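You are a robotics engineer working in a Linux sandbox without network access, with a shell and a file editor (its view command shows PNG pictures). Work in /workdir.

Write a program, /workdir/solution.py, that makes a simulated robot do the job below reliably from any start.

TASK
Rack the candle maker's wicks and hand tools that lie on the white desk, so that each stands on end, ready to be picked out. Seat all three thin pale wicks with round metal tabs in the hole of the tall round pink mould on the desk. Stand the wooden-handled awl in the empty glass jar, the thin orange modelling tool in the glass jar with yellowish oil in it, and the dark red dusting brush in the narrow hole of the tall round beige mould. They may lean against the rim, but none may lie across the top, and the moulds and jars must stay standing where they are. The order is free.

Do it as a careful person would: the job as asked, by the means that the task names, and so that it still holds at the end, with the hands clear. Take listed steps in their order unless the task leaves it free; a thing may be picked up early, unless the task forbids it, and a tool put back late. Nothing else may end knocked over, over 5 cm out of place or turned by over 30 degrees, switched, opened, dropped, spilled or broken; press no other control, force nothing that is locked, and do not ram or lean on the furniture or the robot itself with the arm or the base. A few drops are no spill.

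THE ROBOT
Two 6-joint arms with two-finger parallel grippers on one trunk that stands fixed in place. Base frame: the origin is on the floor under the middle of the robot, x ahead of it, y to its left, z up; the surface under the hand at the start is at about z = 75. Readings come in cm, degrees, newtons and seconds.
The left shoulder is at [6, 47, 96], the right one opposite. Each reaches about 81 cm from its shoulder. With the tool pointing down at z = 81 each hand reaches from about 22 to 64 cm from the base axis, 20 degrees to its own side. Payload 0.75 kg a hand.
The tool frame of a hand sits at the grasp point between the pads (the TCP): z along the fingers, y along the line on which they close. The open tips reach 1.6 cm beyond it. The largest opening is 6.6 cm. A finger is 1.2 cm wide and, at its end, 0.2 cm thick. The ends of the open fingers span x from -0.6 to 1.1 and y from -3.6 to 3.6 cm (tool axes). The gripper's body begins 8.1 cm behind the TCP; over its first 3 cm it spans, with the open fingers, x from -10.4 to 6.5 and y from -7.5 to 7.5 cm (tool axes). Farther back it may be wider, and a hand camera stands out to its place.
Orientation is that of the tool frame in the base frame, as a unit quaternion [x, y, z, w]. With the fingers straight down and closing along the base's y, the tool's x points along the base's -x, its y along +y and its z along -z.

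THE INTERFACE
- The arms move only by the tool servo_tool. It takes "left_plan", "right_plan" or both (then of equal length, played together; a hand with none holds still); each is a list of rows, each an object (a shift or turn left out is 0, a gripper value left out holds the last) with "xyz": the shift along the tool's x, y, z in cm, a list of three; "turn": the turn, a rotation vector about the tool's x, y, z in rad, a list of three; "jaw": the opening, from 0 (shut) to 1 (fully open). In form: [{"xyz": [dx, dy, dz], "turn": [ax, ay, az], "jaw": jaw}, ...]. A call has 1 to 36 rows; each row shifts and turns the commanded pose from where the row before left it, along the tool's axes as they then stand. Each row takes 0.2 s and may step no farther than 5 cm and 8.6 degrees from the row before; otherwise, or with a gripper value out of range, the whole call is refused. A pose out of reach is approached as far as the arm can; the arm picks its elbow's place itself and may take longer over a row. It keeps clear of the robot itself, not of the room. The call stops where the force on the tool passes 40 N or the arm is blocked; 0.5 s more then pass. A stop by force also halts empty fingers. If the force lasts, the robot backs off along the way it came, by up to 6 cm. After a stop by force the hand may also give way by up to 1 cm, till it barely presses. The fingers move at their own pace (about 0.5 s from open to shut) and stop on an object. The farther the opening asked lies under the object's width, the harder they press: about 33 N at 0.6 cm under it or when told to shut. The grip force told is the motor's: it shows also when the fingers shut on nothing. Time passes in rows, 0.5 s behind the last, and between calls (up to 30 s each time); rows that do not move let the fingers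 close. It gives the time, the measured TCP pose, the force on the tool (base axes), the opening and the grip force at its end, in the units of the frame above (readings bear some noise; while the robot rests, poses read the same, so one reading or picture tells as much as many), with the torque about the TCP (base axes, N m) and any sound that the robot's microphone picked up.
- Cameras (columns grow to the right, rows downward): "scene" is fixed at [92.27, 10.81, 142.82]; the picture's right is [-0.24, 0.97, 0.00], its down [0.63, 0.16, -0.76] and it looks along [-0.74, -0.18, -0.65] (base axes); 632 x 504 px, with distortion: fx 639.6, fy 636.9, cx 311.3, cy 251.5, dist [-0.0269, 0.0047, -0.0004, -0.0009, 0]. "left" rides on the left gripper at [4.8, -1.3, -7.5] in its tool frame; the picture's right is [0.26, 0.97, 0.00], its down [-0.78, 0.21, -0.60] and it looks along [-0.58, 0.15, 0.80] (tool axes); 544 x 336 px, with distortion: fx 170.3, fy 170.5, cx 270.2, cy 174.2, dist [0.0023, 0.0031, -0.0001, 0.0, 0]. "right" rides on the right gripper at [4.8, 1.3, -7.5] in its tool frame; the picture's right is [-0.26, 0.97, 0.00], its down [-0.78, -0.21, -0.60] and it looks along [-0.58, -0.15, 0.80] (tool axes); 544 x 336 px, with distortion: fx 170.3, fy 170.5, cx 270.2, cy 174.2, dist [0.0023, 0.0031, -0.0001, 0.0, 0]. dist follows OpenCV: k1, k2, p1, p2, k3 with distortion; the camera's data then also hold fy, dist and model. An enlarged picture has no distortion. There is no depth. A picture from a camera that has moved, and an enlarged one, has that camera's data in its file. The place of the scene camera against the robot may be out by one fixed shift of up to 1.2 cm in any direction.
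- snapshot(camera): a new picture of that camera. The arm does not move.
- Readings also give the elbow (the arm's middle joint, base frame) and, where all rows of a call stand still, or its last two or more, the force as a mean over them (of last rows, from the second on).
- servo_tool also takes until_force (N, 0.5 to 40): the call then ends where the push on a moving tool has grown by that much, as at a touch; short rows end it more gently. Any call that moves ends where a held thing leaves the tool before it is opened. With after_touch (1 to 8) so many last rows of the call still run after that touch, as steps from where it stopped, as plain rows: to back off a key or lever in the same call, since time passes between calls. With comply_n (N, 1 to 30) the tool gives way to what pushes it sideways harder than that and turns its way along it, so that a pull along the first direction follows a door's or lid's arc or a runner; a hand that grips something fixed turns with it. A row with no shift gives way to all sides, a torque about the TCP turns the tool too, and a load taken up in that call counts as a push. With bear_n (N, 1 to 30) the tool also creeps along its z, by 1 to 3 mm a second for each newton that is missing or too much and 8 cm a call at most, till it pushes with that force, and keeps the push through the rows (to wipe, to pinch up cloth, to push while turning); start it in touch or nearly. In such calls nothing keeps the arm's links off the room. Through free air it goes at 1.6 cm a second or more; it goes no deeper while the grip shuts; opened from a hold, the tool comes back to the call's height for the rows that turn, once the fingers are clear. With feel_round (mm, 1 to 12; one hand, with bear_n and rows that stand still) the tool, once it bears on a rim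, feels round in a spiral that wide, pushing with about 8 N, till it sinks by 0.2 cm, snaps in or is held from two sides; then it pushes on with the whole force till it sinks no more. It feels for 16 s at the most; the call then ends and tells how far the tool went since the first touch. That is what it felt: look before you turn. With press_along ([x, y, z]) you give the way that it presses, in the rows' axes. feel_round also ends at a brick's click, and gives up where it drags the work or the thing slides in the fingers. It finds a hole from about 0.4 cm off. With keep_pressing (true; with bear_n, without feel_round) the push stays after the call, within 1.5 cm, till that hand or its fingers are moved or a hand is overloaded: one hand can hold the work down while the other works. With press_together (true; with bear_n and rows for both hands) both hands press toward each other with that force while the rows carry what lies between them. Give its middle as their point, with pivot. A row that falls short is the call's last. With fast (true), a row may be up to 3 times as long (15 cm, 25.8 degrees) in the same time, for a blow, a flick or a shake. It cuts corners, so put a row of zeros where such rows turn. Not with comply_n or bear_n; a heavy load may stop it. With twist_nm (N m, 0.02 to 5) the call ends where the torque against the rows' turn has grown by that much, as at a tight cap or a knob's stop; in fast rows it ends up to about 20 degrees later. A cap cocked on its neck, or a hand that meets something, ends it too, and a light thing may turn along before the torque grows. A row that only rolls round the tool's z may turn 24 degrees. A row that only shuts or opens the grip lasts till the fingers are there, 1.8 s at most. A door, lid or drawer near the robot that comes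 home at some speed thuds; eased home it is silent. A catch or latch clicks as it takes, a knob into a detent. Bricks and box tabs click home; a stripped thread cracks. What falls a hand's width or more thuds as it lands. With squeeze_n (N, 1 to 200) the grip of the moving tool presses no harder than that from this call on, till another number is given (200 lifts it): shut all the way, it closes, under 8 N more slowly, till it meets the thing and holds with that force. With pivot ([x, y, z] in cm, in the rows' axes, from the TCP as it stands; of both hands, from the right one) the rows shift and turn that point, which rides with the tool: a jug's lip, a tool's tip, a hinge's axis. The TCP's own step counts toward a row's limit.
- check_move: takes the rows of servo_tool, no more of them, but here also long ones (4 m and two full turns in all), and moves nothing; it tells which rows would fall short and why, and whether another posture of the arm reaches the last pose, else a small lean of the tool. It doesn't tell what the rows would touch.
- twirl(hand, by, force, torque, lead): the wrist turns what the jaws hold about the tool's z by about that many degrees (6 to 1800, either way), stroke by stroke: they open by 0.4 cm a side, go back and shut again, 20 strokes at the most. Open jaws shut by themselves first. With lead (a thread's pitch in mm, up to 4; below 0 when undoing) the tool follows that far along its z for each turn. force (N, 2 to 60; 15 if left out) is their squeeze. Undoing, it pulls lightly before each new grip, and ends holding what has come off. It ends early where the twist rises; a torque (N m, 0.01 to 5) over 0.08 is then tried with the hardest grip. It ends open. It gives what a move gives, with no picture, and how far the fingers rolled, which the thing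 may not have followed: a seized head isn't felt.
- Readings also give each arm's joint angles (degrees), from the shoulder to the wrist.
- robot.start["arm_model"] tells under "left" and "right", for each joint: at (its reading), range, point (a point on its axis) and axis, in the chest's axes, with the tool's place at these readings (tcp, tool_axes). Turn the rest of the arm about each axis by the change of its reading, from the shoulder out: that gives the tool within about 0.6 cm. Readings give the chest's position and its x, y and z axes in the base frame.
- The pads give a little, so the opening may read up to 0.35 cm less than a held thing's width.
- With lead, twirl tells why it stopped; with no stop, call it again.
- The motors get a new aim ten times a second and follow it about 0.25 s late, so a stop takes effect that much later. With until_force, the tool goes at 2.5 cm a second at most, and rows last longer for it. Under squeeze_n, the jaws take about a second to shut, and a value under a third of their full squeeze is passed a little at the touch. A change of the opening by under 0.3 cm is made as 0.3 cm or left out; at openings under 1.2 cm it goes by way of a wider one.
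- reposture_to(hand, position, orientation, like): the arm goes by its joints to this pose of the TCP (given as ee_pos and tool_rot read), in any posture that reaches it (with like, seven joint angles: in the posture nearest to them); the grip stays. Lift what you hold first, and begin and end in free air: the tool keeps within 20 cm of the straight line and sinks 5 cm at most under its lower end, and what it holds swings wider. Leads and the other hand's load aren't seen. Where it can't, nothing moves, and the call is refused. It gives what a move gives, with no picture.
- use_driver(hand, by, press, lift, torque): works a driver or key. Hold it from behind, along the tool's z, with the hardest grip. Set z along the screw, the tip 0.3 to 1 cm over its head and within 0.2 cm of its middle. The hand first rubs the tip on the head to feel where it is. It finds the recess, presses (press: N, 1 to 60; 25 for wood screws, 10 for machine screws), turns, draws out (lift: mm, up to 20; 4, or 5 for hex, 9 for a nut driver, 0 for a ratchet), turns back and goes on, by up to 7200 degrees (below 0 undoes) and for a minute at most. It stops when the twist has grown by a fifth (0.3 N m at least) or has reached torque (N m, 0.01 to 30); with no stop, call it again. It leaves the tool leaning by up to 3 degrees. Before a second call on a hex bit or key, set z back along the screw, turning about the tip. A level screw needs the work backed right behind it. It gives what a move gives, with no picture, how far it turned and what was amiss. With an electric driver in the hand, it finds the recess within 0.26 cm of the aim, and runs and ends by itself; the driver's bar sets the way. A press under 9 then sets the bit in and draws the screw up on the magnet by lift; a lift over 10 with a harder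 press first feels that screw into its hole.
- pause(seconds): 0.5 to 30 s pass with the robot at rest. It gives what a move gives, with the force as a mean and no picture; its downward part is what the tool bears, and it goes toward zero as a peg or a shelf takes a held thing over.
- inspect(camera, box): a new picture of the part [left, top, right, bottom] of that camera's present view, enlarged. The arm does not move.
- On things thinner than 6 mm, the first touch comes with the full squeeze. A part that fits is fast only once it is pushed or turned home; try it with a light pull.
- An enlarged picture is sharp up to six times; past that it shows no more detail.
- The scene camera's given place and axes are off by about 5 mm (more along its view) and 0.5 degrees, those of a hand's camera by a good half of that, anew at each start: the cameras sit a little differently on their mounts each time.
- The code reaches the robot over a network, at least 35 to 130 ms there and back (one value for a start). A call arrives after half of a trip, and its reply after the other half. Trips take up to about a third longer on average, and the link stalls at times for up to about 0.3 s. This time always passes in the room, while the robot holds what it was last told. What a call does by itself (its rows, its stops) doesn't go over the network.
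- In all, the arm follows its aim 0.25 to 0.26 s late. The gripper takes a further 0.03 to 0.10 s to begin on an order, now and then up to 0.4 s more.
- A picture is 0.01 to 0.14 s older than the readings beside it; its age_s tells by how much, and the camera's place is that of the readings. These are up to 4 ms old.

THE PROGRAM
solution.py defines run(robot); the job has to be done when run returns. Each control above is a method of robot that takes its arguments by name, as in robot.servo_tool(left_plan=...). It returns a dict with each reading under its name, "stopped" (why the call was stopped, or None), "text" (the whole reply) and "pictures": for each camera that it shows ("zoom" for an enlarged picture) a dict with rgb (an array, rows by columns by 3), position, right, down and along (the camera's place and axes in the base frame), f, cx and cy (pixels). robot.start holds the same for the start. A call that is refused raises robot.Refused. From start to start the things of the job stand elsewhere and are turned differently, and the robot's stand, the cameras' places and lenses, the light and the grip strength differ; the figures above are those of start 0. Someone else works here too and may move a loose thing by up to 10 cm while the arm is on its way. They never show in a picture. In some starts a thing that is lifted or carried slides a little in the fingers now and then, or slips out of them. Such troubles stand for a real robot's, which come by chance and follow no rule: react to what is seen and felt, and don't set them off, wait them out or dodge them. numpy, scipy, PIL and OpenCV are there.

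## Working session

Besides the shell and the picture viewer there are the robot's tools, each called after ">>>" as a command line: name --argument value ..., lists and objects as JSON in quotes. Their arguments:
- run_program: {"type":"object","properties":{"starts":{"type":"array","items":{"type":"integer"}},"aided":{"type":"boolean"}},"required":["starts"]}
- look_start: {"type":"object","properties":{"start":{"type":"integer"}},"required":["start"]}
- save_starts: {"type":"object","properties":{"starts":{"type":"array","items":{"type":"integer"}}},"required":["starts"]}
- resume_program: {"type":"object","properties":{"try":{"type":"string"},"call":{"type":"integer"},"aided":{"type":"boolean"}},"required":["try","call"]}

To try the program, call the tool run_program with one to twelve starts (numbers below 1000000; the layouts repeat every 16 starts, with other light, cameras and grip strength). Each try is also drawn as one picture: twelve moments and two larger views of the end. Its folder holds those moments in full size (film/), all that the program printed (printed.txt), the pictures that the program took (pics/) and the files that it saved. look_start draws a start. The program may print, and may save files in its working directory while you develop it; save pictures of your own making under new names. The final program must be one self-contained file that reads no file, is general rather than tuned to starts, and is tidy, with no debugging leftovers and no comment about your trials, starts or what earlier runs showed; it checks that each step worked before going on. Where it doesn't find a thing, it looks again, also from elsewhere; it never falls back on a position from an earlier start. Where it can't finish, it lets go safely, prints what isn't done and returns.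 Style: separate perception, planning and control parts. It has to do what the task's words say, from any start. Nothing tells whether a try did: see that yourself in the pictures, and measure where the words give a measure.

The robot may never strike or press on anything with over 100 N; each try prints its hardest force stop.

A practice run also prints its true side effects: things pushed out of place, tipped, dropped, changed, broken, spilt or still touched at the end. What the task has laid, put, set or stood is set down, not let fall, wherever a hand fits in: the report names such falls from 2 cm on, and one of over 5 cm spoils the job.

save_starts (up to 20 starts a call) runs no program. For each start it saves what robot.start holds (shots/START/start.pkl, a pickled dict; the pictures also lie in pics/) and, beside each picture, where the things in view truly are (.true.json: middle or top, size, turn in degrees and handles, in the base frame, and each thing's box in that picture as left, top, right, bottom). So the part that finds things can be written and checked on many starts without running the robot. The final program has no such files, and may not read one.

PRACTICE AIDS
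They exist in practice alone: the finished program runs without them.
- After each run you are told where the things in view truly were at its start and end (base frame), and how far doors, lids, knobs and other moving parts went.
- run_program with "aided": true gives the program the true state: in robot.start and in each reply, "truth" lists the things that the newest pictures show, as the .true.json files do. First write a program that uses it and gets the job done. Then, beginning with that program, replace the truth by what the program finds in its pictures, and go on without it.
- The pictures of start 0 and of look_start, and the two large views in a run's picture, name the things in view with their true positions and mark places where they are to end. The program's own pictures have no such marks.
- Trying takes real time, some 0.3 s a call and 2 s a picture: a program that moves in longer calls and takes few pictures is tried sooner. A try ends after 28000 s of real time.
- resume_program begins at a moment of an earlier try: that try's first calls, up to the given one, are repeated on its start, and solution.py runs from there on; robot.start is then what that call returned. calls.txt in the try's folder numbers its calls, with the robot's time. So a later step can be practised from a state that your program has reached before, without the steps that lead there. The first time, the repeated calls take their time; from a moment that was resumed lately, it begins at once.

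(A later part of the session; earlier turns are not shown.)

View /workdir/tmp/a.png

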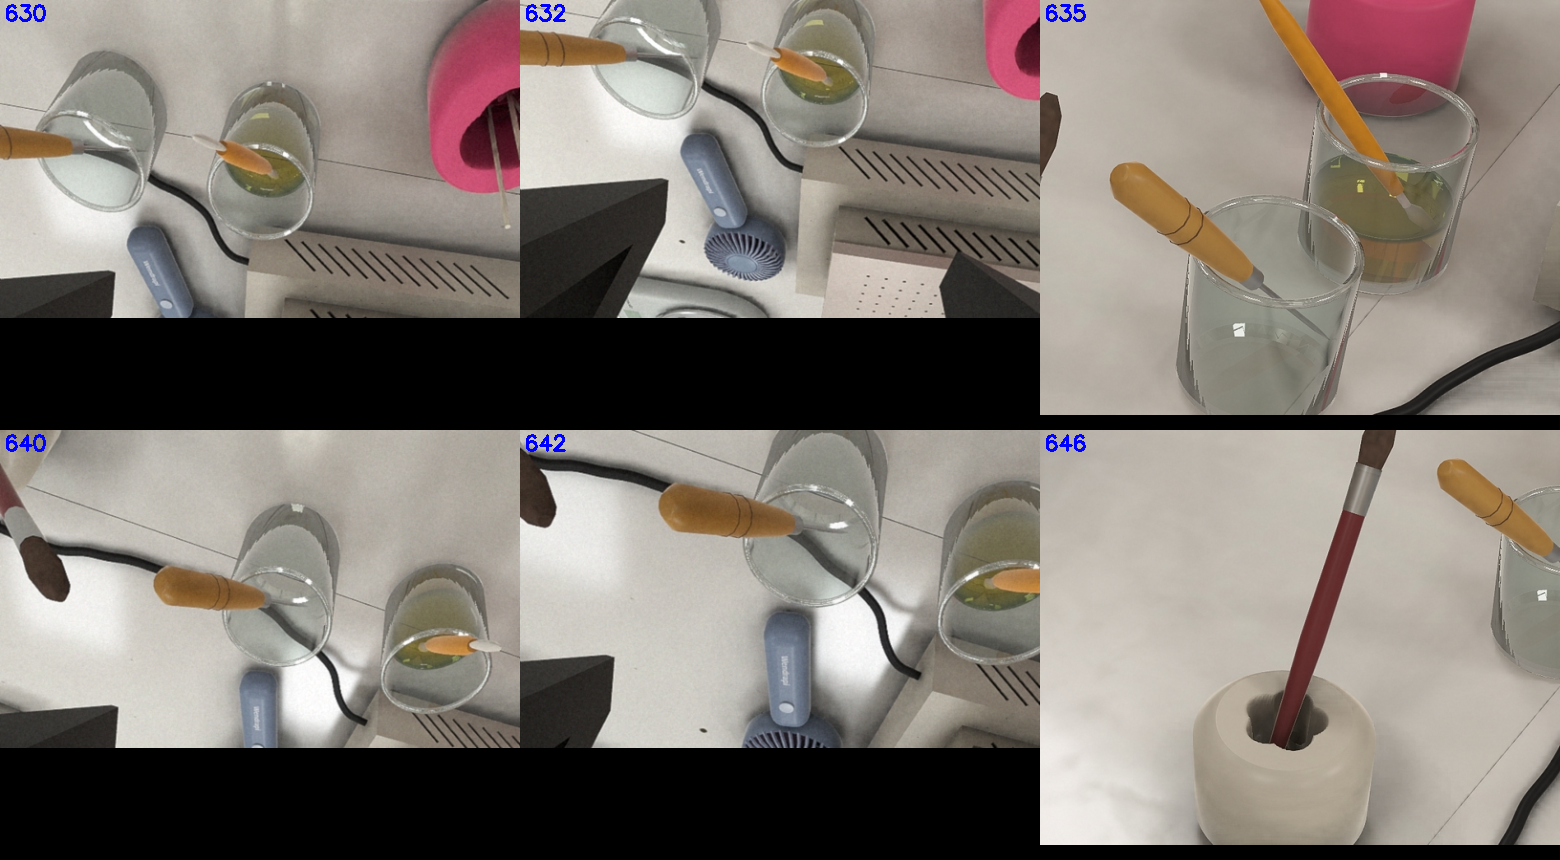

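```bash
cd /workdir && wc -l src/*.py && cat src/1_head.py && cat src/5_job.py | sed -n 1,260p
```

```text
  252 src/1_head.py
  578 src/2_perception.py
  376 src/3_planning.py
  183 src/4_control.py
  380 src/5_job.py
 1769 total
"""Racks a candle maker's wicks and hand tools: each is stood on end in its mould or jar.

Every loose thing is treated as a rod. One hand pinches it off the desk under the eye of its own
camera and turns it upright; the scene camera and the other hand's camera then measure where its
foot is against the mouth of its holder, and it is lowered to the holder's floor and let go.

Parts: things and geometry, perception, planning, control, and the job that ties them together.
Lengths are in cm and in the base frame, angles in radians unless they say otherwise.
"""
import contextlib
import copy
import itertools
from dataclasses import dataclass, field, replace
from typing import NamedTuple

import cv2
import numpy as np
from scipy.spatial.transform import Rotation

# ======================================================================================
# Things and geometry
# ======================================================================================

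DEG = np.pi / 180
EX, EY, UP = np.eye(3)
DESK_Z = 75.0
WORK_X, WORK_Y = (19.0, 66.0), (-56.0, 50.0)      # the part of the desk that the hands reach
HANDS = ("left", "right")


@dataclass(frozen=True)
class HolderKind:
    """A round mould or jar. Heights count from the desk."""
    name: str
    radius: float
    height: float
    hole: float             # radius
    floor: float            # to which a rod is lowered
    colour: tuple           # redness and yellowness against the white desk; of a jar, its content's
    glass: bool = False


@dataclass(frozen=True)
class RodKind:
    """A long thing. Distances count from its foot, the end that goes into the holder."""
    name: str
    count: int
    holder: HolderKind
    profile: tuple          # (distance, radius) from foot to head
    colour: tuple
    body: tuple             # the stretch that has that colour
    rest: tuple             # height of foot and head over the desk where it lies
    grips: tuple            # where it may be held, the best first
    opening: float          # of the jaws as they go round it
    release: float          # the same as they let go
    slant: float            # liked best between the fingers and the square to the rod, degrees
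    lean: float             # with which it is set down, degrees
    seat: float             # of its foot from the holder's middle, the way that it leans
    play: float             # the doubt about its foot's place that the hole leaves room for
    tab: float = 0.0        # radius of the disc at its foot
    reversible: bool = False
    top_heavy: bool = False     # its foot jumps up the wall if it swings freely against the rim

    @property
    def length(self):
        return self.profile[-1][0]

    @property
    def thickness(self):
        return 2 * self.radius(self.grips[0])

    def radius(self, distance):
        return np.interp(distance, *zip(*self.profile))


PINK_MOULD = HolderKind("pink mould", radius=3.4, height=6.0, hole=2.0, floor=2.1, colour=(0.88, -0.37))
BEIGE_MOULD = HolderKind("beige mould", radius=3.5, height=6.0, hole=1.5, floor=3.4, colour=(0.04, 0.1))
EMPTY_JAR = HolderKind("empty jar", radius=3.1, height=6.8, hole=2.85, floor=0.9, colour=(), glass=True)
OIL_JAR = replace(EMPTY_JAR, name="jar with oil", colour=(0.1, 0.36))
HOLDER_KINDS = (PINK_MOULD, BEIGE_MOULD, OIL_JAR, EMPTY_JAR)

WICK = RodKind(
    "wick", 3, PINK_MOULD, profile=((0, 0.1), (10, 0.1)),
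    colour=(0.04, 0.13), body=(0.4, 10), rest=(0.58, 0.08), grips=(7.8, 7.0),
    opening=1.5, release=0.8, slant=5, lean=0, seat=0.65, play=0.27, tab=0.58)
MODELLING_TOOL = RodKind(
    "modelling tool", 1, OIL_JAR,
    profile=((0, 0.05), (1.2, 0.35), (2.6, 0.17), (3.3, 0.17), (3.35, 0.28), (5, 0.45),
             (12.2, 0.45), (13.85, 0.28), (13.9, 0.17), (14.6, 0.17), (16, 0.35), (17.2, 0.05)),
    colour=(0.37, 0.88), body=(3.35, 13.85), rest=(0.45, 0.45), grips=(10.2, 9.4, 11.0),
    opening=2.4, release=5.0, slant=20, lean=27, seat=-1.6, play=0.7, reversible=True)
AWL = RodKind(
    "awl", 1, EMPTY_JAR,
    profile=((0, 0.03), (5.1, 0.12), (5.15, 0.35), (5.95, 0.37), (6, 0.45), (9, 0.72), (13, 0.8),
             (13.8, 0.45)),
    colour=(0.27, 0.49), body=(6, 13.8), rest=(0.65, 0.8), grips=(10.6, 11.6, 9.6),
    opening=3.2, release=5.2, slant=20, lean=27, seat=-1.6, play=0.8, top_heavy=True)
BRUSH = RodKind(
    "brush", 1, BEIGE_MOULD,
    profile=((0, 0.27), (8, 0.53), (11.5, 0.48), (13.6, 0.55), (14.8, 0.68), (16.2, 0.2)),
    colour=(0.56, -0.05), body=(0, 11.5), rest=(0.45, 0.68), grips=(8.6, 9.8, 7.4, 11),
    opening=2.6, release=5.6, slant=20, lean=23, seat=-0.7, play=0.35, top_heavy=True)
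ROD_KINDS = (WICK, MODELLING_TOOL, AWL, BRUSH)


def unit(v):
    return v / np.maximum(np.linalg.norm(v, axis=-1, keepdims=True), 1e-9)


def level(v):
    """The horizontal part of a vector."""
    return v * [1.0, 1.0, 0.0]


def heading(azimuth, elevation=0.0):
    azimuth, elevation = np.broadcast_arrays(azimuth, elevation)
    flat = np.cos(elevation)
    return np.stack([flat * np.cos(azimuth), flat * np.sin(azimuth), np.sin(elevation)], -1)


def turn(axis, angle):
    """Rotation matrices about unit axes."""
    return Rotation.from_rotvec(np.asarray(angle)[..., None] * axis).as_matrix()


def turn_between(a, b):
    """The least rotation that takes the unit vector a to b."""
    normal = np.cross(a, b)
    return turn(unit(normal), np.arctan2(np.linalg.norm(normal, axis=-1), np.sum(a * b, -1)))


def segment_distance(points, a, b):
    share = np.clip(np.sum((points - a) * (b - a), -1) / np.sum((b - a) ** 2, -1), 0, 1)
    return np.linalg.norm(points - a - share[..., None] * (b - a), axis=-1)


def combinations(*choices):
    """One array for each list of choices; together they run through all combinations."""
    return np.array(np.meshgrid(*choices, indexing="ij"), float).reshape(len(choices), -1)


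class Pose(NamedTuple):
    """Place and axes of a hand's tool frame; it may also hold a whole batch of them."""
    pos: np.ndarray
    rot: np.ndarray

    def shifted(self, by):
        return Pose(self.pos + by, self.rot)

    def pick(self, index):
        return Pose(self.pos[index], self.rot[index])


@dataclass(eq=False)
class Rod:
    """A long thing in space; it may also hold a whole batch of places for it."""
    kind: RodKind
    foot: np.ndarray
    axis: np.ndarray
    score: float = 0.0

    def at(self, distance):
        if np.ndim(distance):
            return self.foot[..., None, :] + distance[:, None] * self.axis[..., None, :]
        return self.foot + distance * self.axis

    @property
    def head(self):
        return self.at(self.kind.length)

    @property
    def middle(self):
        """Of its body."""
        return self.at(np.mean(self.kind.body))

    def shifted(self, by):
        return replace(self, foot=self.foot + by)

    def reversed(self):
        return replace(self, foot=self.head, axis=-self.axis)

    def in_tool(self, pose):
        return Rod(self.kind, (self.foot - pose.pos) @ pose.rot, self.axis @ pose.rot)

    def in_base(self, pose):
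        return Rod(self.kind, pose.pos + pose.rot @ self.foot, pose.rot @ self.axis)


def lying_rod(kind, middle, direction):
    """The rod as it rests on the desk, with its head that way from the middle of its body."""
    along = unit(level(direction))
    foot = level(middle) - np.mean(kind.body) * along + (DESK_Z + kind.rest[0]) * UP
    return Rod(kind, foot, unit(kind.length * along + (kind.rest[1] - kind.rest[0]) * UP))


@dataclass(eq=False)
class Holder:
    """A mould or jar in its place. Its score is 0 while it is only remembered, not seen."""
    kind: HolderKind
    mouth: np.ndarray
    score: float = 0.0
    axis: np.ndarray = field(default_factory=UP.copy)

    def at(self, height):
        return self.mouth + np.multiply.outer(np.subtract(height, self.kind.height), UP)

    def shifted(self, by):
        return replace(self, mouth=self.mouth + by)


@dataclass
class Desk:
    """What is known of the things. Racked rods are kept relative to their holder's mouth."""
    holders: dict = field(default_factory=dict)
    lying: list = field(default_factory=list)
    racked: list = field(default_factory=list)
    blanks: list = field(default_factory=list)      # places where a close look found no rod

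    def standing(self):
        return [rod.shifted(self.holders[rod.kind.holder].mouth) for rod in self.racked
                if rod.kind.holder in self.holders]

    def mates(self, kind):
        return [rod for rod in self.racked if rod.kind is kind]

    def missing(self, kind):
        return kind.count - len(self.mates(kind))

    def wanted(self):
        """The kinds of rods that aren't all racked yet."""
        return list(filter(self.missing, ROD_KINDS))

    def shift(self, by):
        for holder in self.holders.values():
            holder.mouth = holder.mouth + by
        for rod in self.lying:
            rod.foot = rod.foot + by


class Setback(Exception):
    """A step did not work out; the job takes a new look at the desk and tries again."""


class Refusal(Setback):
    """The robot turned a call down, and nothing has moved."""


class Surprise(Setback):
    """A thing is not where it was seen, which is no fault of the way the arm came to it."""



# ======================================================================================
# The job
# ======================================================================================

ROUNDS, SEATING_TRIES = 22, 5
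FAIR_COST = 8.0             # a rod whose grasp costs more waits for the others
LOOKOUTS = ((36, 36), (50, 22), (34, 12), (46, -2))     # for the left hand; the right one's are opposite


class Job:
    """Surveys the desk, racks one rod, checks it, and begins again."""

    def __init__(self, robot):
        self.arms = {hand: Arm(robot, hand) for hand in HANDS}
        self.eyes = Eyes(robot)
        self.desk = Desk()
        self.rests = {hand: plan_rest(arm.kin, self.eyes.scene.place) for hand, arm in self.arms.items()}
        self.held = None        # the rod that is being carried, in its hand's tool axes
        self.misses = 0         # picks that have failed in a row

    # Getting about

    def other(self, arm):
        return next(each for each in self.arms.values() if each is not arm)

    def go_to(self, arm, joints, held=None):
        start = arm.commanded_joints()
        if np.abs(start - joints).max() > 0.5 * DEG:
            way = plan_transit(arm.kin, start, joints, arm.gap, self.desk, self.other(arm).body(), held)
            if way is None:
                raise Setback(f"the {arm.hand} arm has no free way")
            arm.travel(way)

    def rest(self, *arms, held=None):
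        """Parks the arms; one that is hindered first draws up and toward its place."""
        for arm in arms:
            goal = self.rests[arm.hand]
            for _ in range(3):
                with contextlib.suppress(Setback):
                    self.go_to(arm, goal, held)
                    break
                for way in (UP, unit(level(arm.kin.forward(goal).pos - arm.pose.pos))):
                    with contextlib.suppress(Setback):
                        arm.shift(4 * way)

    @staticmethod
    @contextlib.contextmanager
    def trying(arm, joints):
        """Marks the posture as one to shun if the step fails."""
        try:
            yield
        except Setback as setback:
            if not isinstance(setback, Surprise):
                arm.kin.snags.append(joints)
            raise

    def watch(self, arm, target, eyes=(), **options):
        """Points the hand's camera at the target."""
        joints = plan_viewpoint(arm.kin, target, self.desk, self.other(arm).body(), eyes, **options)
        if joints is None:
            raise Setback(f"the {arm.hand} hand finds no place to look from")
        with self.trying(arm, joints):
            arm.set_jaws(FULL_OPENING)
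            self.go_to(arm, joints)

    def anchor(self, by):
        """Shifts all that is known, and the scene camera with it, to agree with the working hand."""
        self.desk.shift(by)
        self.eyes.scene.place = self.eyes.scene.place + by

    # Finding things

    def take_in(self, camera):
        """Adds what the camera shows to what has been seen in this survey, lined up by the holders."""
        plan = self.eyes.plan(camera)
        holders = find_holders(plan, self.desk)
        offsets = [self.desk.holders[kind].mouth - holders[kind].mouth for kind in filter(self.sees, holders)]
        off = np.median([each for each in offsets if np.linalg.norm(each) < 6] or [np.zeros(3)], 0)
        self.desk.holders.update({kind: holders[kind].shifted(off) for kind in holders if not self.sees(kind)})
        rods = find_rods(plan.but(place=plan.place + off), self.desk)
        if camera != "scene":       # it places a rod less truly, so it has to see it better to count
            rods = clearest(self.desk.lying + [replace(rod, score=rod.score - 0.15) for rod in rods], self.desk, 3.5)
        self.desk.lying = rods

    def check_neighbours(self, arm):
        """Makes sure that the holders round the hand haven't been moved, as far as the scene camera sees them."""
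        eye = self.eyes.scene.place
        for holder in self.desk.holders.values():
            near = holder.score and np.linalg.norm(level(holder.mouth - arm.pose.pos)) < 22
            if (near and all(sight_gap(each.body(), eye, holder.at(3)) > 1 for each in self.arms.values())
                    and not self.eyes.holder("scene", holder, [holder.mouth])):
                raise Surprise(f"the {holder.kind.name} is not where it was seen")

    def sees(self, holder_kind):
        return holder_kind in self.desk.holders and self.desk.holders[holder_kind].score > 0

    def survey(self, arms):
        """Looks at the desk anew: with the scene camera, and then, for as long as the caller asks
        for more, with the arms' cameras from over each part of it."""
        self.desk.lying = []
        for holder in self.desk.holders.values():
            holder.score = 0.0
        self.take_in("scene")
        if len(self.desk.holders) == len(HOLDER_KINDS):
            yield
        for arm in arms:
            for x, y in LOOKOUTS:
                with contextlib.suppress(Setback):
                    self.watch(arm, np.array([x, y if arm.hand == "left" else -y, DESK_Z]), steepness=69)
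                    self.take_in(arm.hand)
            self.rest(arm)
        yield

    def next_grasp(self):
        """The grasp for the next rod, or None, and whether a kind that was due went without one."""
        kins, best, passed_over = [arm.kin for arm in self.arms.values()], None, False
        for kind in self.desk.wanted():
            rods = [rod for rod in self.desk.lying if rod.kind is kind and self.sees(kind.holder)]
            grasp = None
            for grasp in filter(None, (plan_grasp(kins, rod, self.desk, self.eyes.scene.place) for rod in rods)):
                if grasp.cost < FAIR_COST:
                    return grasp, passed_over
                if not best or grasp.cost < best.cost:
                    best = grasp
            passed_over |= not grasp
        return best, passed_over

    def choose(self):
        """The grasp for the next rod, or None. If a rod is amiss, or after several misses, every
        camera has its say first."""
        grasp = None
        for _ in self.survey(self.arms.values()):
            grasp, passed_over = self.next_grasp()
            if not passed_over and self.misses < 3:
                break
        return grasp

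    def recount(self, kind, most):
        """Looks how many of the kind, so many at most, stand in its holder: from more sides, if they
        are fewer than expected."""
        holder, known = self.desk.holders[kind.holder], self.desk.mates(kind)
        arm = self.arms["left" if holder.mouth[1] > 0 else "right"]
        top = holder.at(kind.length - 1) + 0.25 * kind.length * np.array([EX, -EX, EY, -EY])
        views, eyes = [], []
        for look in range(5):
            if look:
                self.watch(arm, holder.mouth, eyes, steepness=48)
            view = self.eyes.holder(arm.hand if look else "scene", holder, top)
            if look or view:
                eyes.append(arm.eye if look else view.place)
            views += [view] if view else []
            if len(views) > 1:
                found = find_standing(views, kind, holder, known, most)
                if len(found) >= len(known) or look == 4:
                    self.desk.racked = [rod for rod in self.desk.racked if rod.kind is not kind]
                    self.desk.racked += [rod.shifted(-holder.mouth) for rod in found]
                    break
        self.rest(arm)

    # Picking up and putting back

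    def hover(self, arm, grasp):
        """Brings the open hand over the rod, and gives the rod as the hand's camera shows it."""
        rod = grasp.rod
        self.go_to(arm, grasp.joints)
        arm.set_jaws(FULL_OPENING)
        for _ in range(3):
            before, rod = rod, self.eyes.lying(arm.hand, rod, 4.0)
            if not rod:
                self.desk.blanks.append(before.middle)
                break
            off = level(rod.middle - before.middle)
            self.anchor(off)
            if np.linalg.norm(off) > 2.0 + 0.5 * self.misses:
                break
            arm.move(grasp_pose(rod, grasp.style).shifted(hover_offset(rod, grasp.style)))
            if np.linalg.norm(off) < 1.0:
                if self.misses < 2:
                    self.check_neighbours(arm)
                return rod
        raise (Setback if self.misses > 1 else Surprise)(f"the {grasp.rod.kind.name} is not where it was seen")

    def pick(self, arm, grasp):
        """Pinches the rod. Gives the pose in which it was taken."""
        rod = self.hover(arm, grasp)
        kind, pose = rod.kind, grasp_pose(rod, grasp.style)
        arm.set_jaws(kind.opening)
        try:
            arm.move(pose.shifted(2.2 * UP))
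            arm.settle(pose.pos + 2.0 * UP, within=0.25, tries=1)
            near = self.eyes.lying(arm.hand, rod, 1.2)
            if not near:
                raise Setback(f"the {kind.name} is not seen under the fingers")
            along = unit(level(rod.axis))       # from so near, its ends may be out of sight
            rod = near.shifted(along * (along @ (rod.middle - near.middle)))
            pose = grasp_pose(rod, grasp.style)
            arm.shift(pose.pos + 0.9 * UP - arm.pose.pos, step=0.6)
            if not arm.feel_down(pose.pos, 1.8):
                raise Setback("the fingers did not meet the desk")
            taken = arm.pose
            held = rod.shifted((taken.pos[2] - pose.pos[2]) * UP).in_tool(taken)
            arm.set_jaws(0.0, wait=1)
            if not arm.holding:
                raise Setback(f"the jaws missed the {kind.name}")
        except Setback:
            with contextlib.suppress(Setback):
                arm.set_jaws(kind.opening)
            arm.shift(HOVER * UP)
            raise
        self.held = Rod(kind, held.foot * [1, 0, 1], unit(held.axis * [1, 0, 1]))
        self.desk.lying.remove(min(self.desk.lying, key=lambda lying: np.linalg.norm(lying.middle - rod.middle)))
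        return taken

    def put_back(self, arm, taken):
        """Lays the held rod down where it was taken."""
        over = arm.kin.inverse(taken.shifted(LIFT * UP), 1)
        try:
            self.go_to(arm, over, self.held)
        except Setback:
            arm.reposture(over)
        with contextlib.suppress(Setback):      # if it meets something early, it rests on that
            arm.move(taken.shifted(2.0 * UP))
            arm.feel_down(taken.pos + 0.2 * UP, 0.0)
        arm.set_jaws(self.held.kind.opening, wait=1)
        self.held = None
        arm.shift(HOVER * UP)

    # Standing it in its holder

    def measure(self, arm, wary, rough):
        """Finds the held rod against its holder, from as many sides as it takes. If wary, it breaks
        off when the scene camera loses sight of the holder, which may have been moved."""
        kind, helper = self.held.kind, self.other(arm)
        if not arm.holding:
            raise Surprise(f"the {kind.name} has left the fingers")
        holder, expected = self.desk.holders[kind.holder], self.held.in_base(arm.pose)
        by_tab = kind.tab and not rough
        rod, sightings, eyes = expected, [], []
        for look in range(4):
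            if look > (0 if rough else 1):
                self.watch(helper, holder.mouth, eyes, axis=expected.axis)
            points = [rod.foot] if by_tab else [rod.foot, rod.at(kind.body[1] - 2)]
            view = self.eyes.holder(helper.hand if look else "scene", holder, points)
            if wary and not look and not view:
                raise Setback(f"the {holder.kind.name} is no longer seen in its place")
            if by_tab:
                sighting = view and sight_tab(view, rod)
            else:
                sighting = view and sight_rod(view.without(self.desk.standing()), rod,
                                              3.0 if rough else 1.2, 0.05 if look else 0.01)
            if look or sighting:
                eyes.append(helper.eye if look else view.place)
            if not sighting:
                continue
            for others in [sightings] + [[each] for each in sightings]:     # a wrong one may be left out
                fused, doubt = fuse([*others, sighting], expected)
                if others and doubt < (1.0 if rough else kind.play):
                    off = level(expected.at(kind.grips[0]) - fused.at(kind.grips[0]))
                    self.anchor(off)
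                    self.held = fused.shifted(off).in_tool(arm.pose)
```

```bash
cd /workdir && cat src/5_job.py | sed -n 260,700p
```

```text
                    self.held = fused.shifted(off).in_tool(arm.pose)
                    return
                rod = fused if np.isfinite(doubt) else rod
            sightings.append(sighting)
        raise Setback(f"the {kind.name} can't be made out over the {holder.kind.name}")

    def present(self, arm, plan, foot):
        """Brings the held rod upright as planned, with its foot at that place from the holder's mouth."""
        target = self.desk.holders[self.held.kind.holder].mouth + foot
        pose = arm.pose
        change = turn_between(pose.rot @ self.held.axis, plan.axis)
        arm.shift(target - change @ pose.rot @ self.held.foot - pose.pos, change @ arm.command.rot, step=0.7)
        arm.settle(target, self.held.foot)

    def seat(self, arm, wary):
        """Stands the held rod in its holder and lets go."""
        kind = self.held.kind
        holder = self.desk.holders[kind.holder]
        plan = plan_seating(arm.kin, self.held, self.desk, self.eyes.scene.place)
        if not plan:
            raise Setback(f"the {arm.hand} hand finds no way to the {holder.kind.name}")

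        def foot():
            return self.held.in_base(arm.pose).foot - holder.mouth

        with self.trying(arm, plan.joints):
            self.go_to(arm, plan.joints, self.held)
            if wary:
                self.check_neighbours(arm)
            self.measure(arm, wary, rough=True)
            if self.held.in_base(arm.pose).axis @ plan.axis < np.cos(10 * DEG):
                raise Surprise(f"the {kind.name} has turned in the fingers")
            self.present(arm, plan, plan.gate)
            try:
                for _ in range(3):
                    self.present(arm, plan, plan.entry)
                    self.measure(arm, wary, rough=False)
                    if np.linalg.norm(level(foot() - plan.entry)) < 0.25 * holder.kind.hole:
                        break
                else:
                    raise Setback(f"the {kind.name} does not come to rest over the hole")
                self.rest(self.other(arm))
                arm.settle(holder.mouth + plan.entry, self.held.foot)
                arm.feel_down(holder.mouth + plan.seat, 0.0, self.held.foot, step=0.5, line=plan.entry - plan.seat)
                if foot()[2] > plan.seat[2] + 1.3:
                    raise Setback(f"the {kind.name} caught on its way in")
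            except Setback:
                arm.shift((plan.gate[2] - foot()[2]) * UP, step=1.0)
                raise
        self.desk.racked.append(self.held.in_base(arm.pose).shifted(-holder.mouth))
        self.held = None
        arm.set_jaws(kind.release, wait=2)
        arm.shift(BACK_OFF * plan.away, step=1.0)

    def rack(self, grasp):
        """Takes a rod to its holder. If it won't go in, it is laid down again."""
        arm, kind = self.arms[grasp.hand], grasp.rod.kind
        helper, racked = self.other(arm), len(self.desk.mates(kind))
        self.misses += 1
        with self.trying(arm, grasp.joints):
            taken = self.pick(arm, grasp)
        self.misses, wary = 0, True
        for attempt in range(SEATING_TRIES + 2):
            try:
                if not attempt:
                    arm.shift(LIFT * UP + max(30 - taken.pos[0], 0) * EX)
                else:
                    self.rest(helper)
                    self.rest(arm, held=self.held)
                    before = self.desk.holders[kind.holder].mouth
                    any(self.sees(kind.holder) for _ in self.survey([helper]))
                    wary = np.linalg.norm(self.desk.holders[kind.holder].mouth - before) > 0.5
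                if attempt < SEATING_TRIES and self.sees(kind.holder):
                    self.seat(arm, wary)
                else:
                    arm.kin.snags.append(grasp.joints)
                    self.put_back(arm, taken)
            except Setback as setback:
                print(f"Trying again: {setback}")
                self.held = self.held if arm.holding else None
            if not self.held:
                break
        self.rest(helper, arm)
        self.recount(kind, racked + 1)

    # The whole

    def confirm(self):
        """Looks anew at all that stands in the holders."""
        for _ in self.survey(self.arms.values()):
            if all(map(self.sees, HOLDER_KINDS)):
                break
        for kind in ROD_KINDS:
            if kind.holder in self.desk.holders:
                self.recount(kind, kind.count - sum(rod.kind is kind for rod in self.desk.lying))

    def run(self):
        confirmed = False
        for _ in range(ROUNDS):
            self.rest(*self.arms.values())
            try:
                grasp = self.desk.wanted() and self.choose()
                if grasp:
                    confirmed = False
                    self.rack(grasp)
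                elif confirmed:
                    break
                else:
                    self.confirm()
                    confirmed = True
            except Setback as setback:
                print(f"Trying again: {setback}")
        self.rest(*self.arms.values())
        for kind in self.desk.wanted():
            print(f"Not done: {self.desk.missing(kind)} {kind.name} not seen standing in the {kind.holder.name}.")
        if not self.desk.wanted():
            print("All wicks and tools stand in their holders.")


def run(robot):
    Job(robot).run()
```

```bash
cd /workdir && cat src/4_control.py && sed -n '/^class Seating/,$p' src/3_planning.py
```

```text
# ======================================================================================
# Control
# ======================================================================================

MAX_ROWS = 36
STRAIGHT_WRIST = 10 * DEG       # the pitch within which the wrist's two rolls are hard to tell apart
HOP = 6                         # the most steps of a way that are gone by the joints at once


def read_pose(reply, hand):
    return Pose(np.array(reply[f"{hand}_ee_pos"], float), Rotation.from_quat(reply[f"{hand}_tool_rot"]).as_matrix())


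def turn_vector(a, b):
    """The rotation vector from the axes a to b, in the axes a."""
    return Rotation.from_matrix(np.swapaxes(a, -1, -2) @ b).as_rotvec()


class Arm:
    """Moves one arm. Rows build on the commanded pose, which the soft joints trail, so that pose
    is kept beside the measured one."""

    def __init__(self, robot, hand):
        self.robot, self.hand = robot, hand
        self.kin = Kinematics(robot.start, hand)
        self.reply = robot.start
        self.command = self.pose

    @property
    def pose(self):
        return read_pose(self.reply, self.hand)

    @property
    def joints(self):
        return self.kin.from_reading(self.reply[f"{self.hand}_joint angles"])

    @property
    def gap(self):
        return self.reply[f"{self.hand}_finger_gap"]

    @property
    def holding(self):
        """Whether something keeps the shut jaws apart."""
        return self.gap > 0.03

    @property
    def push(self):
        return self.reply[f"{self.hand}_ft_force"][2]

    @property
    def eye(self):
        return self.pose.pos + self.pose.rot @ self.kin.camera

    def body(self):
        return self.kin.body(self.pose, self.joints, self.gap)

    def _ask(self, control, **arguments):
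        try:
            return control(**arguments)
        except self.robot.Refused as refusal:
            raise Refusal(str(refusal)) from refusal

    def _call(self, control, **arguments):
        self.reply = self._ask(control, **arguments)
        if self.reply["stopped"]:
            self.command = self.pose
            raise Setback(self.reply["stopped"])

    def _plan(self, poses):
        rows = [{"xyz": ((b.pos - a.pos) @ a.rot).tolist(), "turn": turn_vector(a.rot, b.rot).tolist()}
                for a, b in zip([self.command] + poses, poses)]
        return {f"{self.hand}_plan": rows}

    def follow(self, poses):
        """Commands the poses one after the other, a row each."""
        for first in range(0, len(poses), MAX_ROWS):
            part = poses[first:first + MAX_ROWS]
            self._call(self.robot.servo_tool, **self._plan(part))
            self.command, pose = part[-1], self.pose
            if (any("out of reach" in key for key in self.reply) or np.linalg.norm(pose.pos - self.command.pos) > 5.5
                    or np.linalg.norm(turn_vector(pose.rot, self.command.rot)) > 12 * DEG):
                self.command = pose
                with contextlib.suppress(Setback):      # gives the motors an aim that is known exactly
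                    self.reposture(self.joints)
                raise Setback(f"the {self.hand} arm fell short of its aim")

    def shift(self, by, rot=None, step=2.0):
        """Moves the commanded pose along a straight line, and turns it to rot."""
        start = self.command
        twist = turn_vector(start.rot, start.rot if rot is None else rot)
        rows = int(max(np.linalg.norm(by) / step, np.linalg.norm(twist) / (6 * DEG))) + 1
        self.follow([Pose(start.pos + share * by, start.rot @ turn(twist, share))
                     for share in np.arange(1, rows + 1) / rows])

    def move(self, pose, step=2.0):
        self.shift(pose.pos - self.command.pos, pose.rot, step)

    def settle(self, target, point=np.zeros(3), within=0.12, tries=3):
        """Brings a point of the tool to the target by its readings, making up for friction and sag."""
        for _ in range(tries):
            error = target - self.pose.pos - self.pose.rot @ point
            if np.linalg.norm(error * [1, 1, 0.5]) < within:
                return
            self.shift(error, step=1.0)

    def _glide(self, joints):
        """Follows a way given in joint angles, in rows of a gentle pace."""
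        poses = self.kin.forward(joints)
        effort = np.max([np.linalg.norm(np.diff(poses.pos, axis=0), axis=1) / 3.5,
                         np.linalg.norm(turn_vector(poses.rot[:-1], poses.rot[1:]), axis=1) / (7.5 * DEG),
                         np.abs(np.diff(joints, axis=0)).max(1) / (9 * DEG)], 0)
        spent = np.r_[0, np.cumsum(effort + 1e-6)]
        marks = np.linspace(0, spent[-1], int(spent[-1]) + 2)[1:]
        poses = self.kin.forward(np.array([np.interp(marks, spent, column) for column in joints.T]).T)
        poses = [poses.pick(i) for i in range(len(marks))]
        outline = poses[::-(len(poses) // MAX_ROWS + 1)][::-1]
        if f"{self.hand} hand would fall short" in self._ask(self.robot.check_move, **self._plan(outline)):
            raise Setback(f"the {self.hand} arm can't go that way")
        self.follow(poses)
        if np.abs(self.joints - joints[-1]).max() > 45 * DEG:
            self.reposture(joints[-1])

    def travel(self, joints):
        """Follows a way given in joint angles. Rows don't tell the arm how to pass through a straight
        wrist, so that stretch is gone by the joints, in short hops, as far as the robot will."""
        pitch = joints[:, 4] * np.sign(joints[-1, 4])
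        reached = max(np.sum(pitch < -STRAIGHT_WRIST) - 1, 0)
        through = np.argmax(pitch >= min(STRAIGHT_WRIST, pitch[-1]))
        if reached:
            self._glide(joints[:reached + 1])
        with contextlib.suppress(Refusal):
            for index in reversed(range(through, reached, -HOP)):
                self.reposture(joints[index])
                reached = index
        if reached < len(joints) - 1:
            self._glide(joints[reached:])

    def reposture(self, joints):
        pose = self.kin.forward(joints)
        self._call(self.robot.reposture_to, hand=self.hand, position=pose.pos.tolist(),
                   orientation=Rotation.from_matrix(pose.rot).as_quat().tolist(), like=self.kin.to_reading(joints))
        self.command = pose

    def commanded_joints(self):
        return min((self.kin.inverse(self.command, bend) for bend in (1, -1)),
                   key=lambda joints: np.abs(joints - self.joints).sum())

    def set_jaws(self, opening, wait=0):
        self._call(self.robot.servo_tool, **{f"{self.hand}_plan": [{"jaw": opening / FULL_OPENING}] + [{}] * wait})

    def _ease(self):
        """Takes the push off what the hand rests on, without lifting the hand from it."""
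        height = self.pose.pos[2]
        for _ in range(4):
            if self.push > 5 and self.pose.pos[2] < height + 0.035:
                self.shift(0.07 * UP)

    def feel_down(self, target, beyond, point=np.zeros(3), step=0.25, line=UP):
        """Lowers a point of the tool in steps down a line through the target, at most so far beyond it.
        Tells whether it met something on the way; the hand then rests on that without pressing."""
        def place():
            return self.pose.pos + self.pose.rot @ point

        def lead():
            return self.command.pos - self.pose.pos

        stalls, free_lead = 0, lead()
        while place()[2] > target[2] - beyond + step / 2:
            before, push = place(), self.push
            on_line = target + (before - target)[2] * line / line[2]
            self.shift(0.5 * (on_line - before) - step * line / line[2])
            headway = (before[2] - place()[2]) / step
            stalls = stalls + 1 if headway < 0.25 else 0
            pressing = self.push > (10 if stalls > 1 else max(push + 6, 12) if headway < 0.7 else 22)
            if pressing or lead()[2] < min(free_lead[2], 0) - 1.6:
                self.shift(free_lead - lead() + 0.15 * UP)
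                self._ease()
                return True
            if headway > 0.8:
                free_lead = lead()
        return False


class Seating(NamedTuple):
    cost: float
    axis: np.ndarray        # of the rod
    joints: np.ndarray      # at the gate
    gate: np.ndarray        # three places of the rod's foot, from the holder's mouth
    entry: np.ndarray
    seat: np.ndarray
    away: np.ndarray        # the hand's way out


def grasp_pose(rod, style):
    """The pose with the open fingers round the lying rod and down on the desk."""
    grip, side, slant, roll = style
    along = unit(level(rod.axis))
    square = np.c_[-along, np.cross(UP, along), -UP] @ turn(UP, (1 - side) * np.pi / 2)
    rot = turn(along, roll * DEG) @ turn(np.cross(UP, along), slant * DEG) @ square
    tip_height = 0.45 * np.abs(rot[..., 2, 0]) + (rod.kind.opening / 2 + 0.2) * np.abs(rot[..., 2, 1])
    point = rod.at(grip)
    beyond = (DESK_Z + tip_height - point[..., 2]) / rot[..., 2, 2]
    return Pose(point + beyond[..., None] * rot[..., 2] - rot @ FINGERTIP, rot)


def hover_offset(rod, style):
    """From a grasp to over the middle of the rod, where the hand's camera takes in both its ends."""
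    return HOVER * UP + level(rod.middle - rod.at(style[0]))


def grasp_options(kin, rod, original, desk):
    """The ways for one hand to take the rod, the cheapest first."""
    kind = rod.kind
    slants = (-10, 0, 5, 10, 20) if kind.tab else (-10, 0, 10, 18, 25, 32)
    styles = combinations(kind.grips, (1, -1), slants, (0, -5, 5, -10, 10, -16, 16))
    poses = grasp_pose(rod, styles)
    stations = [poses.shifted(by) for by in (*np.linspace(hover_offset(rod, styles), 2.5 * UP, 3), 0, LIFT * UP)]
    openings = [FULL_OPENING] + [kind.opening] * 4
    cost, joints = stations_cost(kin, stations, 1, openings, desk, skip=original, touching=True)
    grip, _, slant, roll = styles
    meeting = (kind.opening / 2 + 0.2) * np.sin((np.abs(roll) + 4) * DEG)       # height at which the tips shut
    cost += 0.25 * np.abs(grip - kind.grips[0]) + ((slant - kind.slant) / 20) ** 2 + (roll / 15) ** 2
    cost += 4 * (meeting / (rod.at(grip)[:, 2] - DESK_Z)) ** 4
    return [Grasp(cost[i], kin.hand, rod, styles[:, i], poses.pick(i), joints[i])
            for i in np.argsort(cost) if np.isfinite(cost[i])]


def finger_gap(poses, opening, rod):
    """How far level fingers that come down to a batch of poses stay from the top of a standing rod."""
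    top = rod.at(np.linspace(0.65, 1, 5) * rod.kind.length)
    _, y, z = np.moveaxis((top - poses.pos[:, None]) @ poses.rot, -1, 0)
    return corner(np.abs(y) - opening / 2 - finger_section(z)[2], z - FINGERTIP[2]).min(1)


def plan_seating(kin, held, desk, eye, step=15):
    """The best way to stand the held rod (in tool axes) in its holder, in sight of the eye."""
    kind, holder = held.kind, desk.holders[held.kind.holder]
    spin, way, bend = combinations(np.arange(0, 360, step) * DEG, np.arange(0, 360, 2 * step) * DEG, (1, -1))
    axis = heading(way, (90 - kind.lean) * DEG)
    rot = turn_between(UP, axis) @ turn(UP, spin) @ turn_between(held.axis, UP)
    seat = kind.seat * heading(way) + (holder.kind.floor - holder.kind.height) * UP
    mates = desk.mates(kind)
    back = unit(-level(rot[..., 2]))
    entry = max(kind.seat, 0) * heading(way) + ENTRY * UP
    gate = level(entry) + GATE * UP + (2.0 if mates else 0.0) * unit(heading(way) + 0.5 * back)
    away = unit(back + 0.35 * UP)
    seated = Pose(holder.mouth + seat - rot @ held.foot, rot)
    above = seated.shifted(entry - seat)
    stations = [seated.shifted(gate - seat), above, seated, seated.shifted(BACK_OFF * away)]
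    cost, joints = stations_cost(kin, stations, bend, [kind.release] * 4, desk,
                                 clutter_front=max(CLUTTER_FRONT, holder.mouth[0] + holder.kind.radius + 1))
    able = np.isfinite(cost)
    if not able.any():
        return None
    cost[able] += 5 * hidden_share(kin.body(above.pick(able), joints[able], 0.0), eye, holder.mouth)
    to_helper = unit(level(kin.shoulder * [1, -1, 1] - holder.mouth))       # whose camera has to see past the hand
    cost += 2 * ramp(back @ to_helper, 0.7, 0.9)
    if kind.count > 1:      # they go round the hole, so that the last place is left on the hand's side
        sides = [unit(level(mate.foot)) for mate in mates] + [back] * (len(mates) < kind.count - 1)
        cost += sum(2 * (np.sum(heading(way) * side, -1) - np.cos(2 * np.pi / kind.count)) ** 2 for side in sides)
    else:
        cost += 0.3 * (1 - heading(way) @ EX) + shortfall(np.arccos(axis @ unit(eye - holder.mouth)) / DEG, 42, 15)
        head = holder.mouth + seat + kind.length * np.sin(REST_LEAN) * heading(way)
        cost += sum(shortfall(np.linalg.norm(level(head - other.mouth), axis=1), 8, 4)
                    for other in desk.holders.values() if other is not holder)
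    if kind.top_heavy:      # it leans on one finger, which lowers it to the rim as the jaws open
        cost += 10 * (1 - np.abs(rot[:, 2, 1]) / np.sin(kind.lean * DEG))
    track = np.r_[np.linspace(gate, entry, 5), np.linspace(entry, seat, 5)]
    for mate in mates:
        cost += shortfall(segment_distance(track, mate.foot, mate.head), kind.tab + 0.5, 0.25).mean(0)
        cost += 6 * ramp(finger_gap(seated, kind.release, mate.shifted(holder.mouth)), 0.6, -0.3) ** 2
    best = np.argmin(cost)
    return Seating(cost[best], axis[best], joints[best], gate[best], entry[best], seat[best], away[best])


def plan_grasp(kins, rod, desk, eye):
    """The grasp that serves best both to take the rod and to stand it in its holder."""
    best = None
    for kin, way in itertools.product(kins, [rod, rod.reversed()] if rod.kind.reversible else [rod]):
        tried = set()
        for grasp in grasp_options(kin, way, rod, desk):
            hold = tuple(grasp.style[1:3])
            if hold in tried or (best and grasp.cost >= best.cost):
                continue
            tried.add(hold)
            seating = plan_seating(kin, way.in_tool(grasp.pose), desk, eye, step=30)
            if seating:
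                cost = grasp.cost + seating.cost + 0.1 * np.abs(seating.joints - grasp.joints).sum()
                if not best or cost < best.cost:
                    best = grasp._replace(cost=cost)
    return best


def plan_viewpoint(kin, target, desk, other, eyes, axis=UP, steepness=36):
    """Joints from which the hand's camera sees the target and the space over it past the other
    arm's balls, from another side of the axis than the eyes that already look, and out of their way."""
    toward = np.arctan2(*(kin.shoulder - target)[1::-1])
    azimuth, elevation, distance, roll, bend = combinations(
        toward + np.arange(-90, 91, 15) * DEG, (steepness + np.array([-9, 0, 9, 20])) * DEG, (27, 33, 40),
        np.array([0, 180]) * DEG, (1, -1))
    outward = heading(azimuth, elevation)
    rot = (turn(outward, roll) @ turn(UP, azimuth + np.pi) @ turn(EY, elevation) @ kin.TOOL
           @ turn_between(kin.gaze, UP))
    camera = target + 2.5 * UP + distance[:, None] * outward
    poses = Pose(camera - rot @ kin.camera, rot)
    cost, joints = stations_cost(kin, [poses], bend, [FULL_OPENING], desk)
    cost += 0.03 * distance + ((elevation - steepness * DEG) / (25 * DEG)) ** 2 + 0.1 * np.abs(joints[:, 3:]).sum(1)
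    for eye in eyes:
        cost += 6 * (outward @ unit(eye - target)) ** 4
        cost += 2 * (unit(np.cross(axis, outward)) @ unit(np.cross(axis, eye - target))) ** 4
    for i in np.flatnonzero(np.isfinite(cost)):
        balls = kin.body(poses.pick(i), joints[i], FULL_OPENING)
        apart = balls_apart(balls, other)
        cost[i] += shortfall(apart, 8, 2) + shortfall(clearance(balls, desk), 4, 2) if apart > 3 else np.inf
        cost[i] += 8 * hidden_share((other[0], other[1] + 0.8), camera[i], target)
        cost[i] += sum(8 * hidden_share(balls, eye, target) for eye in eyes[:1])
        for rod in desk.standing():
            if np.linalg.norm(level(rod.foot - target)) > 4:
                stem = rod.at(np.linspace(0, rod.kind.length, 12))
                cost[i] += shortfall(sight_gap((stem, 0.5), camera[i], target), 3, 2.5)
    return joints[np.argmin(cost)] if np.isfinite(cost).any() else None


def plan_rest(kin, eye):
    """Joints with which the arm hides the least of the desk from the eye and is out of the other's way."""
    side = np.sign(kin.shoulder[1])
    pos = combinations((8, 16, 24, 32, 40), side * np.array([24, 32, 42, 52, 60]), (102, 110)).T
    poses = Pose(pos, np.tile(FINGERS_DOWN, (len(pos), 1, 1)))
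    cost, joints = stations_cost(kin, [poses], 1, [FULL_OPENING], Desk())
    cost += shortfall(np.linalg.norm(level(pos - kin.shoulder), axis=1), 22, 1)
    cost += 0.02 * np.linalg.norm(pos - [24, side * 32, 102], axis=1)
    spots = combinations(np.arange(22, 60, 4), np.arange(-46, 42, 4), (DESK_Z + 2,)).T[:, None]
    for i in np.flatnonzero(cost < 10):
        cost[i] += 0.2 * np.sum(sight_gap(kin.body(poses.pick(i), joints[i], FULL_OPENING), eye, spots) < 1.5)
    return joints[np.argmin(cost)]


def balls_apart(a, b):
    gaps = np.linalg.norm(a[0][..., ::2, None, :] - b[0][::2], axis=-1)
    return (gaps - a[1][::2, None] - b[1][::2]).min()


def ways_between(kin, start, goal):
    """Ways between two postures as joints, the plainest first. The wrist turns evenly while the tool
    goes straight over the desk or in an arch; on the last way, all joints turn evenly."""
    ends = kin.forward(np.array([start, goal])).pos
    for rise, pull in ((0, 0), (4, 0), (8, 0), (13, 0), (8, 8), (19, 0), (13, 14)):
        steps = max(np.abs(goal - start).max() / (5 * DEG), (np.linalg.norm(ends[1] - ends[0]) + 3 * rise) / 2.5)
        share = np.linspace(0, 1, int(steps) + 3)[:, None]
        bulge = rise * UP + pull * unit(level(kin.shoulder - ends.mean(0)))
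        done = share * share * (3 - 2 * share) if rise else share
        track = ends[0] + done * (ends[1] - ends[0]) + np.sin(np.pi * share) * bulge
        joints = start + done * (goal - start)
        for _ in range(8):
            pos = kin.forward(joints).pos
            slope = np.stack([(kin.forward(joints + 1e-4 * e).pos - pos) / 1e-4 for e in np.eye(6)[:3]], -1)
            across = np.swapaxes(slope, 1, 2)
            change = np.linalg.solve(across @ slope + 20 * np.eye(3), across @ (track - pos)[..., None])
            joints[:, :3] += np.clip(change[..., 0], -0.2, 0.2)
            joints[:, 2] = np.clip(joints[:, 2], kin.crook + 20 * DEG, kin.high[2] - 5 * DEG)
        yield joints
    yield np.linspace(start, goal, 40)


def plan_transit(kin, start, goal, opening, desk, other, held=None):
    """Joints along a way between two postures that is free of things and of the other arm's balls, or None."""
    best, best_spare = None, -3.0       # with less than that, something would be touched
    for joints in ways_between(kin, start, goal):
        poses = kin.forward(joints)
        points, radii = kin.body(poses, joints, opening)
        if held:
            stem = held.at(np.linspace(0, held.kind.length, 8))
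            points = np.concatenate([points, poses.pos[:, None] + stem @ np.swapaxes(poses.rot, 1, 2)], 1)
            radii = np.r_[radii, np.full(len(stem), 1.0)]
        room = clearance((points - SAG * UP, radii), desk)
        widening = np.linspace(0, 15, len(room))        # at its ends, a way has no more room than they have
        wanted = np.minimum(2.5, np.minimum(room[0] + widening, room[-1] + widening[::-1]) - 0.3)
        spare = min((room - wanted).min(), balls_apart((points[::2], radii), other) - 4.5)
        if spare >= 0:
            return joints
        if spare > best_spare:
            best, best_spare = joints, spare
    return best
```

```bash
cd /workdir && sed -n '/^def find_standing/,/^class Eyes/p' src/2_perception.py && ls dev && cat dev/build.sh && sed -n 395,500p runs/073_start815/calls.txt | tr '\n' ';'
```

```text
def find_standing(views, kind, holder, known, most):
    """The rods, so many at most, that pinned views show standing in the holder. Any beyond the known
    ones has to show well in several; where the views leave it open, a known one keeps its place."""
    depth, hole = holder.kind.height - holder.kind.floor, holder.kind.hole

    def within(radius, x, y):
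        return (x * EX + y * EY) * radius / np.maximum(np.hypot(x, y), radius)

    def vary(foot_x, foot_y, neck_x, neck_y):
        foot = within(hole - 1.5 * kind.tab, foot_x, foot_y) - depth * UP
        return Rod(kind, holder.mouth + foot, unit(within(hole + 0.2, neck_x, neck_y) - foot))

    def each_view(all_views, rods):
        return np.array([rod_scores(view, rods, depth - 0.2) for view in all_views])

    def scores(all_views, rods):
        strays = [np.linalg.norm(rods.head - holder.mouth - rod.head, axis=-1) for rod in known]
        bonus = 0.1 * ramp(np.min(strays, 0, initial=np.inf), 1.5, 0.5)
        return np.sqrt(np.maximum(each_view(all_views, rods), 0.1)).mean(0) ** 2 + bonus

    found = []
    reach = np.array([hole - 1.5 * kind.tab] * 2 + [hole] * 2)
    while len(found) < most:
        rest = [view.without(found) for view in views]
        rod = best_fit(rest, scores, vary, reach, reach / [4, 4, 11, 11], 2)
        showings = np.sum(each_view(rest, Rod(kind, rod.foot[None], rod.axis[None])) > SURE_ROD)
        if showings < (1 if len(found) < len(known) and rod.score > SURE_ROD else 2):
            break
        found.append(rod)
    for rod in list(found):
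        rest = [view.without(other for other in found if other is not rod) for view in views]
        if len(found) < min(len(known), most) and sum(looks_double(view, rod) for view in rest) > 1:
            found.append(rod)
    return found


class Eyes:
aided.sh
build.sh
data.py
debug.py
edit.py
exp.py
feeltest.py
fg.py
kin.py
lib.py
mont.py
picktest.py
pinkend.py
plantest.py
probe.py
probe2.py
rig.py
see.py
show.py
stub.py
t1.py
t_733.py
t_aim.py
t_awl.py
t_brush.py
t_check.py
t_clip.py
t_close.py
t_cmp.py
t_crop.py
t_expo.py
t_false.py
t_gain.py
t_gain2.py
t_gain3.py
t_held.py
t_lean.py
t_moved.py
t_pin.py
t_stand.py
t_survey.py
t_wick.py
t_width.py
tri.py
truth.py
truthfit.py
cd /workdir
python - <<'P'
parts=[open('src/'+f).read().strip('\n') for f in ('1_head.py','2_perception.py','3_planning.py','4_control.py','5_job.py')]
open('solution.py','w').write('\n\n\n'.join(parts)+'\n')
P
[ "$1" = final ] || cat dev/debug.py >> solution.py
python -c "exec(open('solution.py').read())"
395 331.2 s servo_tool;396 331.3 s snapshot;397 331.4 s inspect;398 332.4 s servo_tool;399 333.2 s servo_tool;400 334.0 s servo_tool;401 334.8 s servo_tool;402 335.6 s servo_tool;403 336.4 s servo_tool;404 337.1 s servo_tool;405 338.7 s servo_tool;406 340.5 s servo_tool;407 340.7 s check_move;408 345.8 s servo_tool;409 345.9 s inspect;410 346.1 s inspect;411 346.2 s inspect;412 346.4 s inspect;413 348.2 s servo_tool;414 348.3 s check_move;415 350.7 s servo_tool;416 351.0 s snapshot;417 351.0 s inspect;418 351.3 s snapshot;419 351.4 s inspect;420 353.2 s servo_tool;421 354.4 s servo_tool;422 355.1 s servo_tool;423 356.9 s servo_tool;424 358.1 s servo_tool;425 359.1 s servo_tool;426 359.9 s servo_tool;427 360.0 s inspect;428 360.2 s snapshot;429 360.2 s inspect;430 360.5 s snapshot;431 360.6 s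 inspect;432 360.8 s check_move;433 363.1 s servo_tool;434 363.9 s servo_tool;435 364.7 s servo_tool;436 365.5 s servo_tool;437 366.3 s servo_tool;438 367.1 s servo_tool;439 367.9 s servo_tool;440 368.6 s servo_tool;441 369.4 s servo_tool;442 370.2 s servo_tool;443 371.0 s servo_tool;444 371.8 s servo_tool;445 372.6 s servo_tool;446 373.4 s servo_tool;447 374.1 s servo_tool;448 374.9 s servo_tool;449 375.7 s servo_tool;450 377.1 s servo_tool;451 379.1 s servo_tool;452 379.2 s check_move;453 386.2 s servo_tool;454 386.3 s inspect;455 387.9 s servo_tool;456 387.9 s check_move;457 390.7 s servo_tool;458 390.8 s snapshot;459 390.9 s inspect;460 391.1 s snapshot;461 391.2 s inspect;462 391.9 s check_move;463 394.7 s servo_tool;464 394.8 s inspect;465 394.9 s inspect;466 394.9 s inspect;467 395.0 s inspect;468 395.1 s inspect;469 395.2 s inspect;470 395.3 s inspect;471 395.4 s inspect;472 395.5 s inspect;473 395.5 s inspect;474 397.8 s check_move;475 400.3 s servo_tool;476 401.1 s servo_tool;477 401.2 s snapshot;478 401.3 s inspect;479 401.4 s check_move;480 404.0 s servo_tool;481 404.1 s inspect;482 404.2 s inspect;483 404.2 s inspect;484 404.3 s inspect;485 404.4 s inspect;486 404.5 s inspect;487 404.6 s inspect;488 404.7 s inspect;489 404.8 s inspect;490 404.9 s inspect;491 404.9 s inspect;492 407.1 s check_move;493 409.7 s servo_tool;494 410.4 s servo_tool;495 410.5 s snapshot;496 410.6 s inspect;497 411.4 s servo_tool;498 412.4 s servo_tool;499 413.8 s servo_tool;500 413.9 s snapshot;
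```

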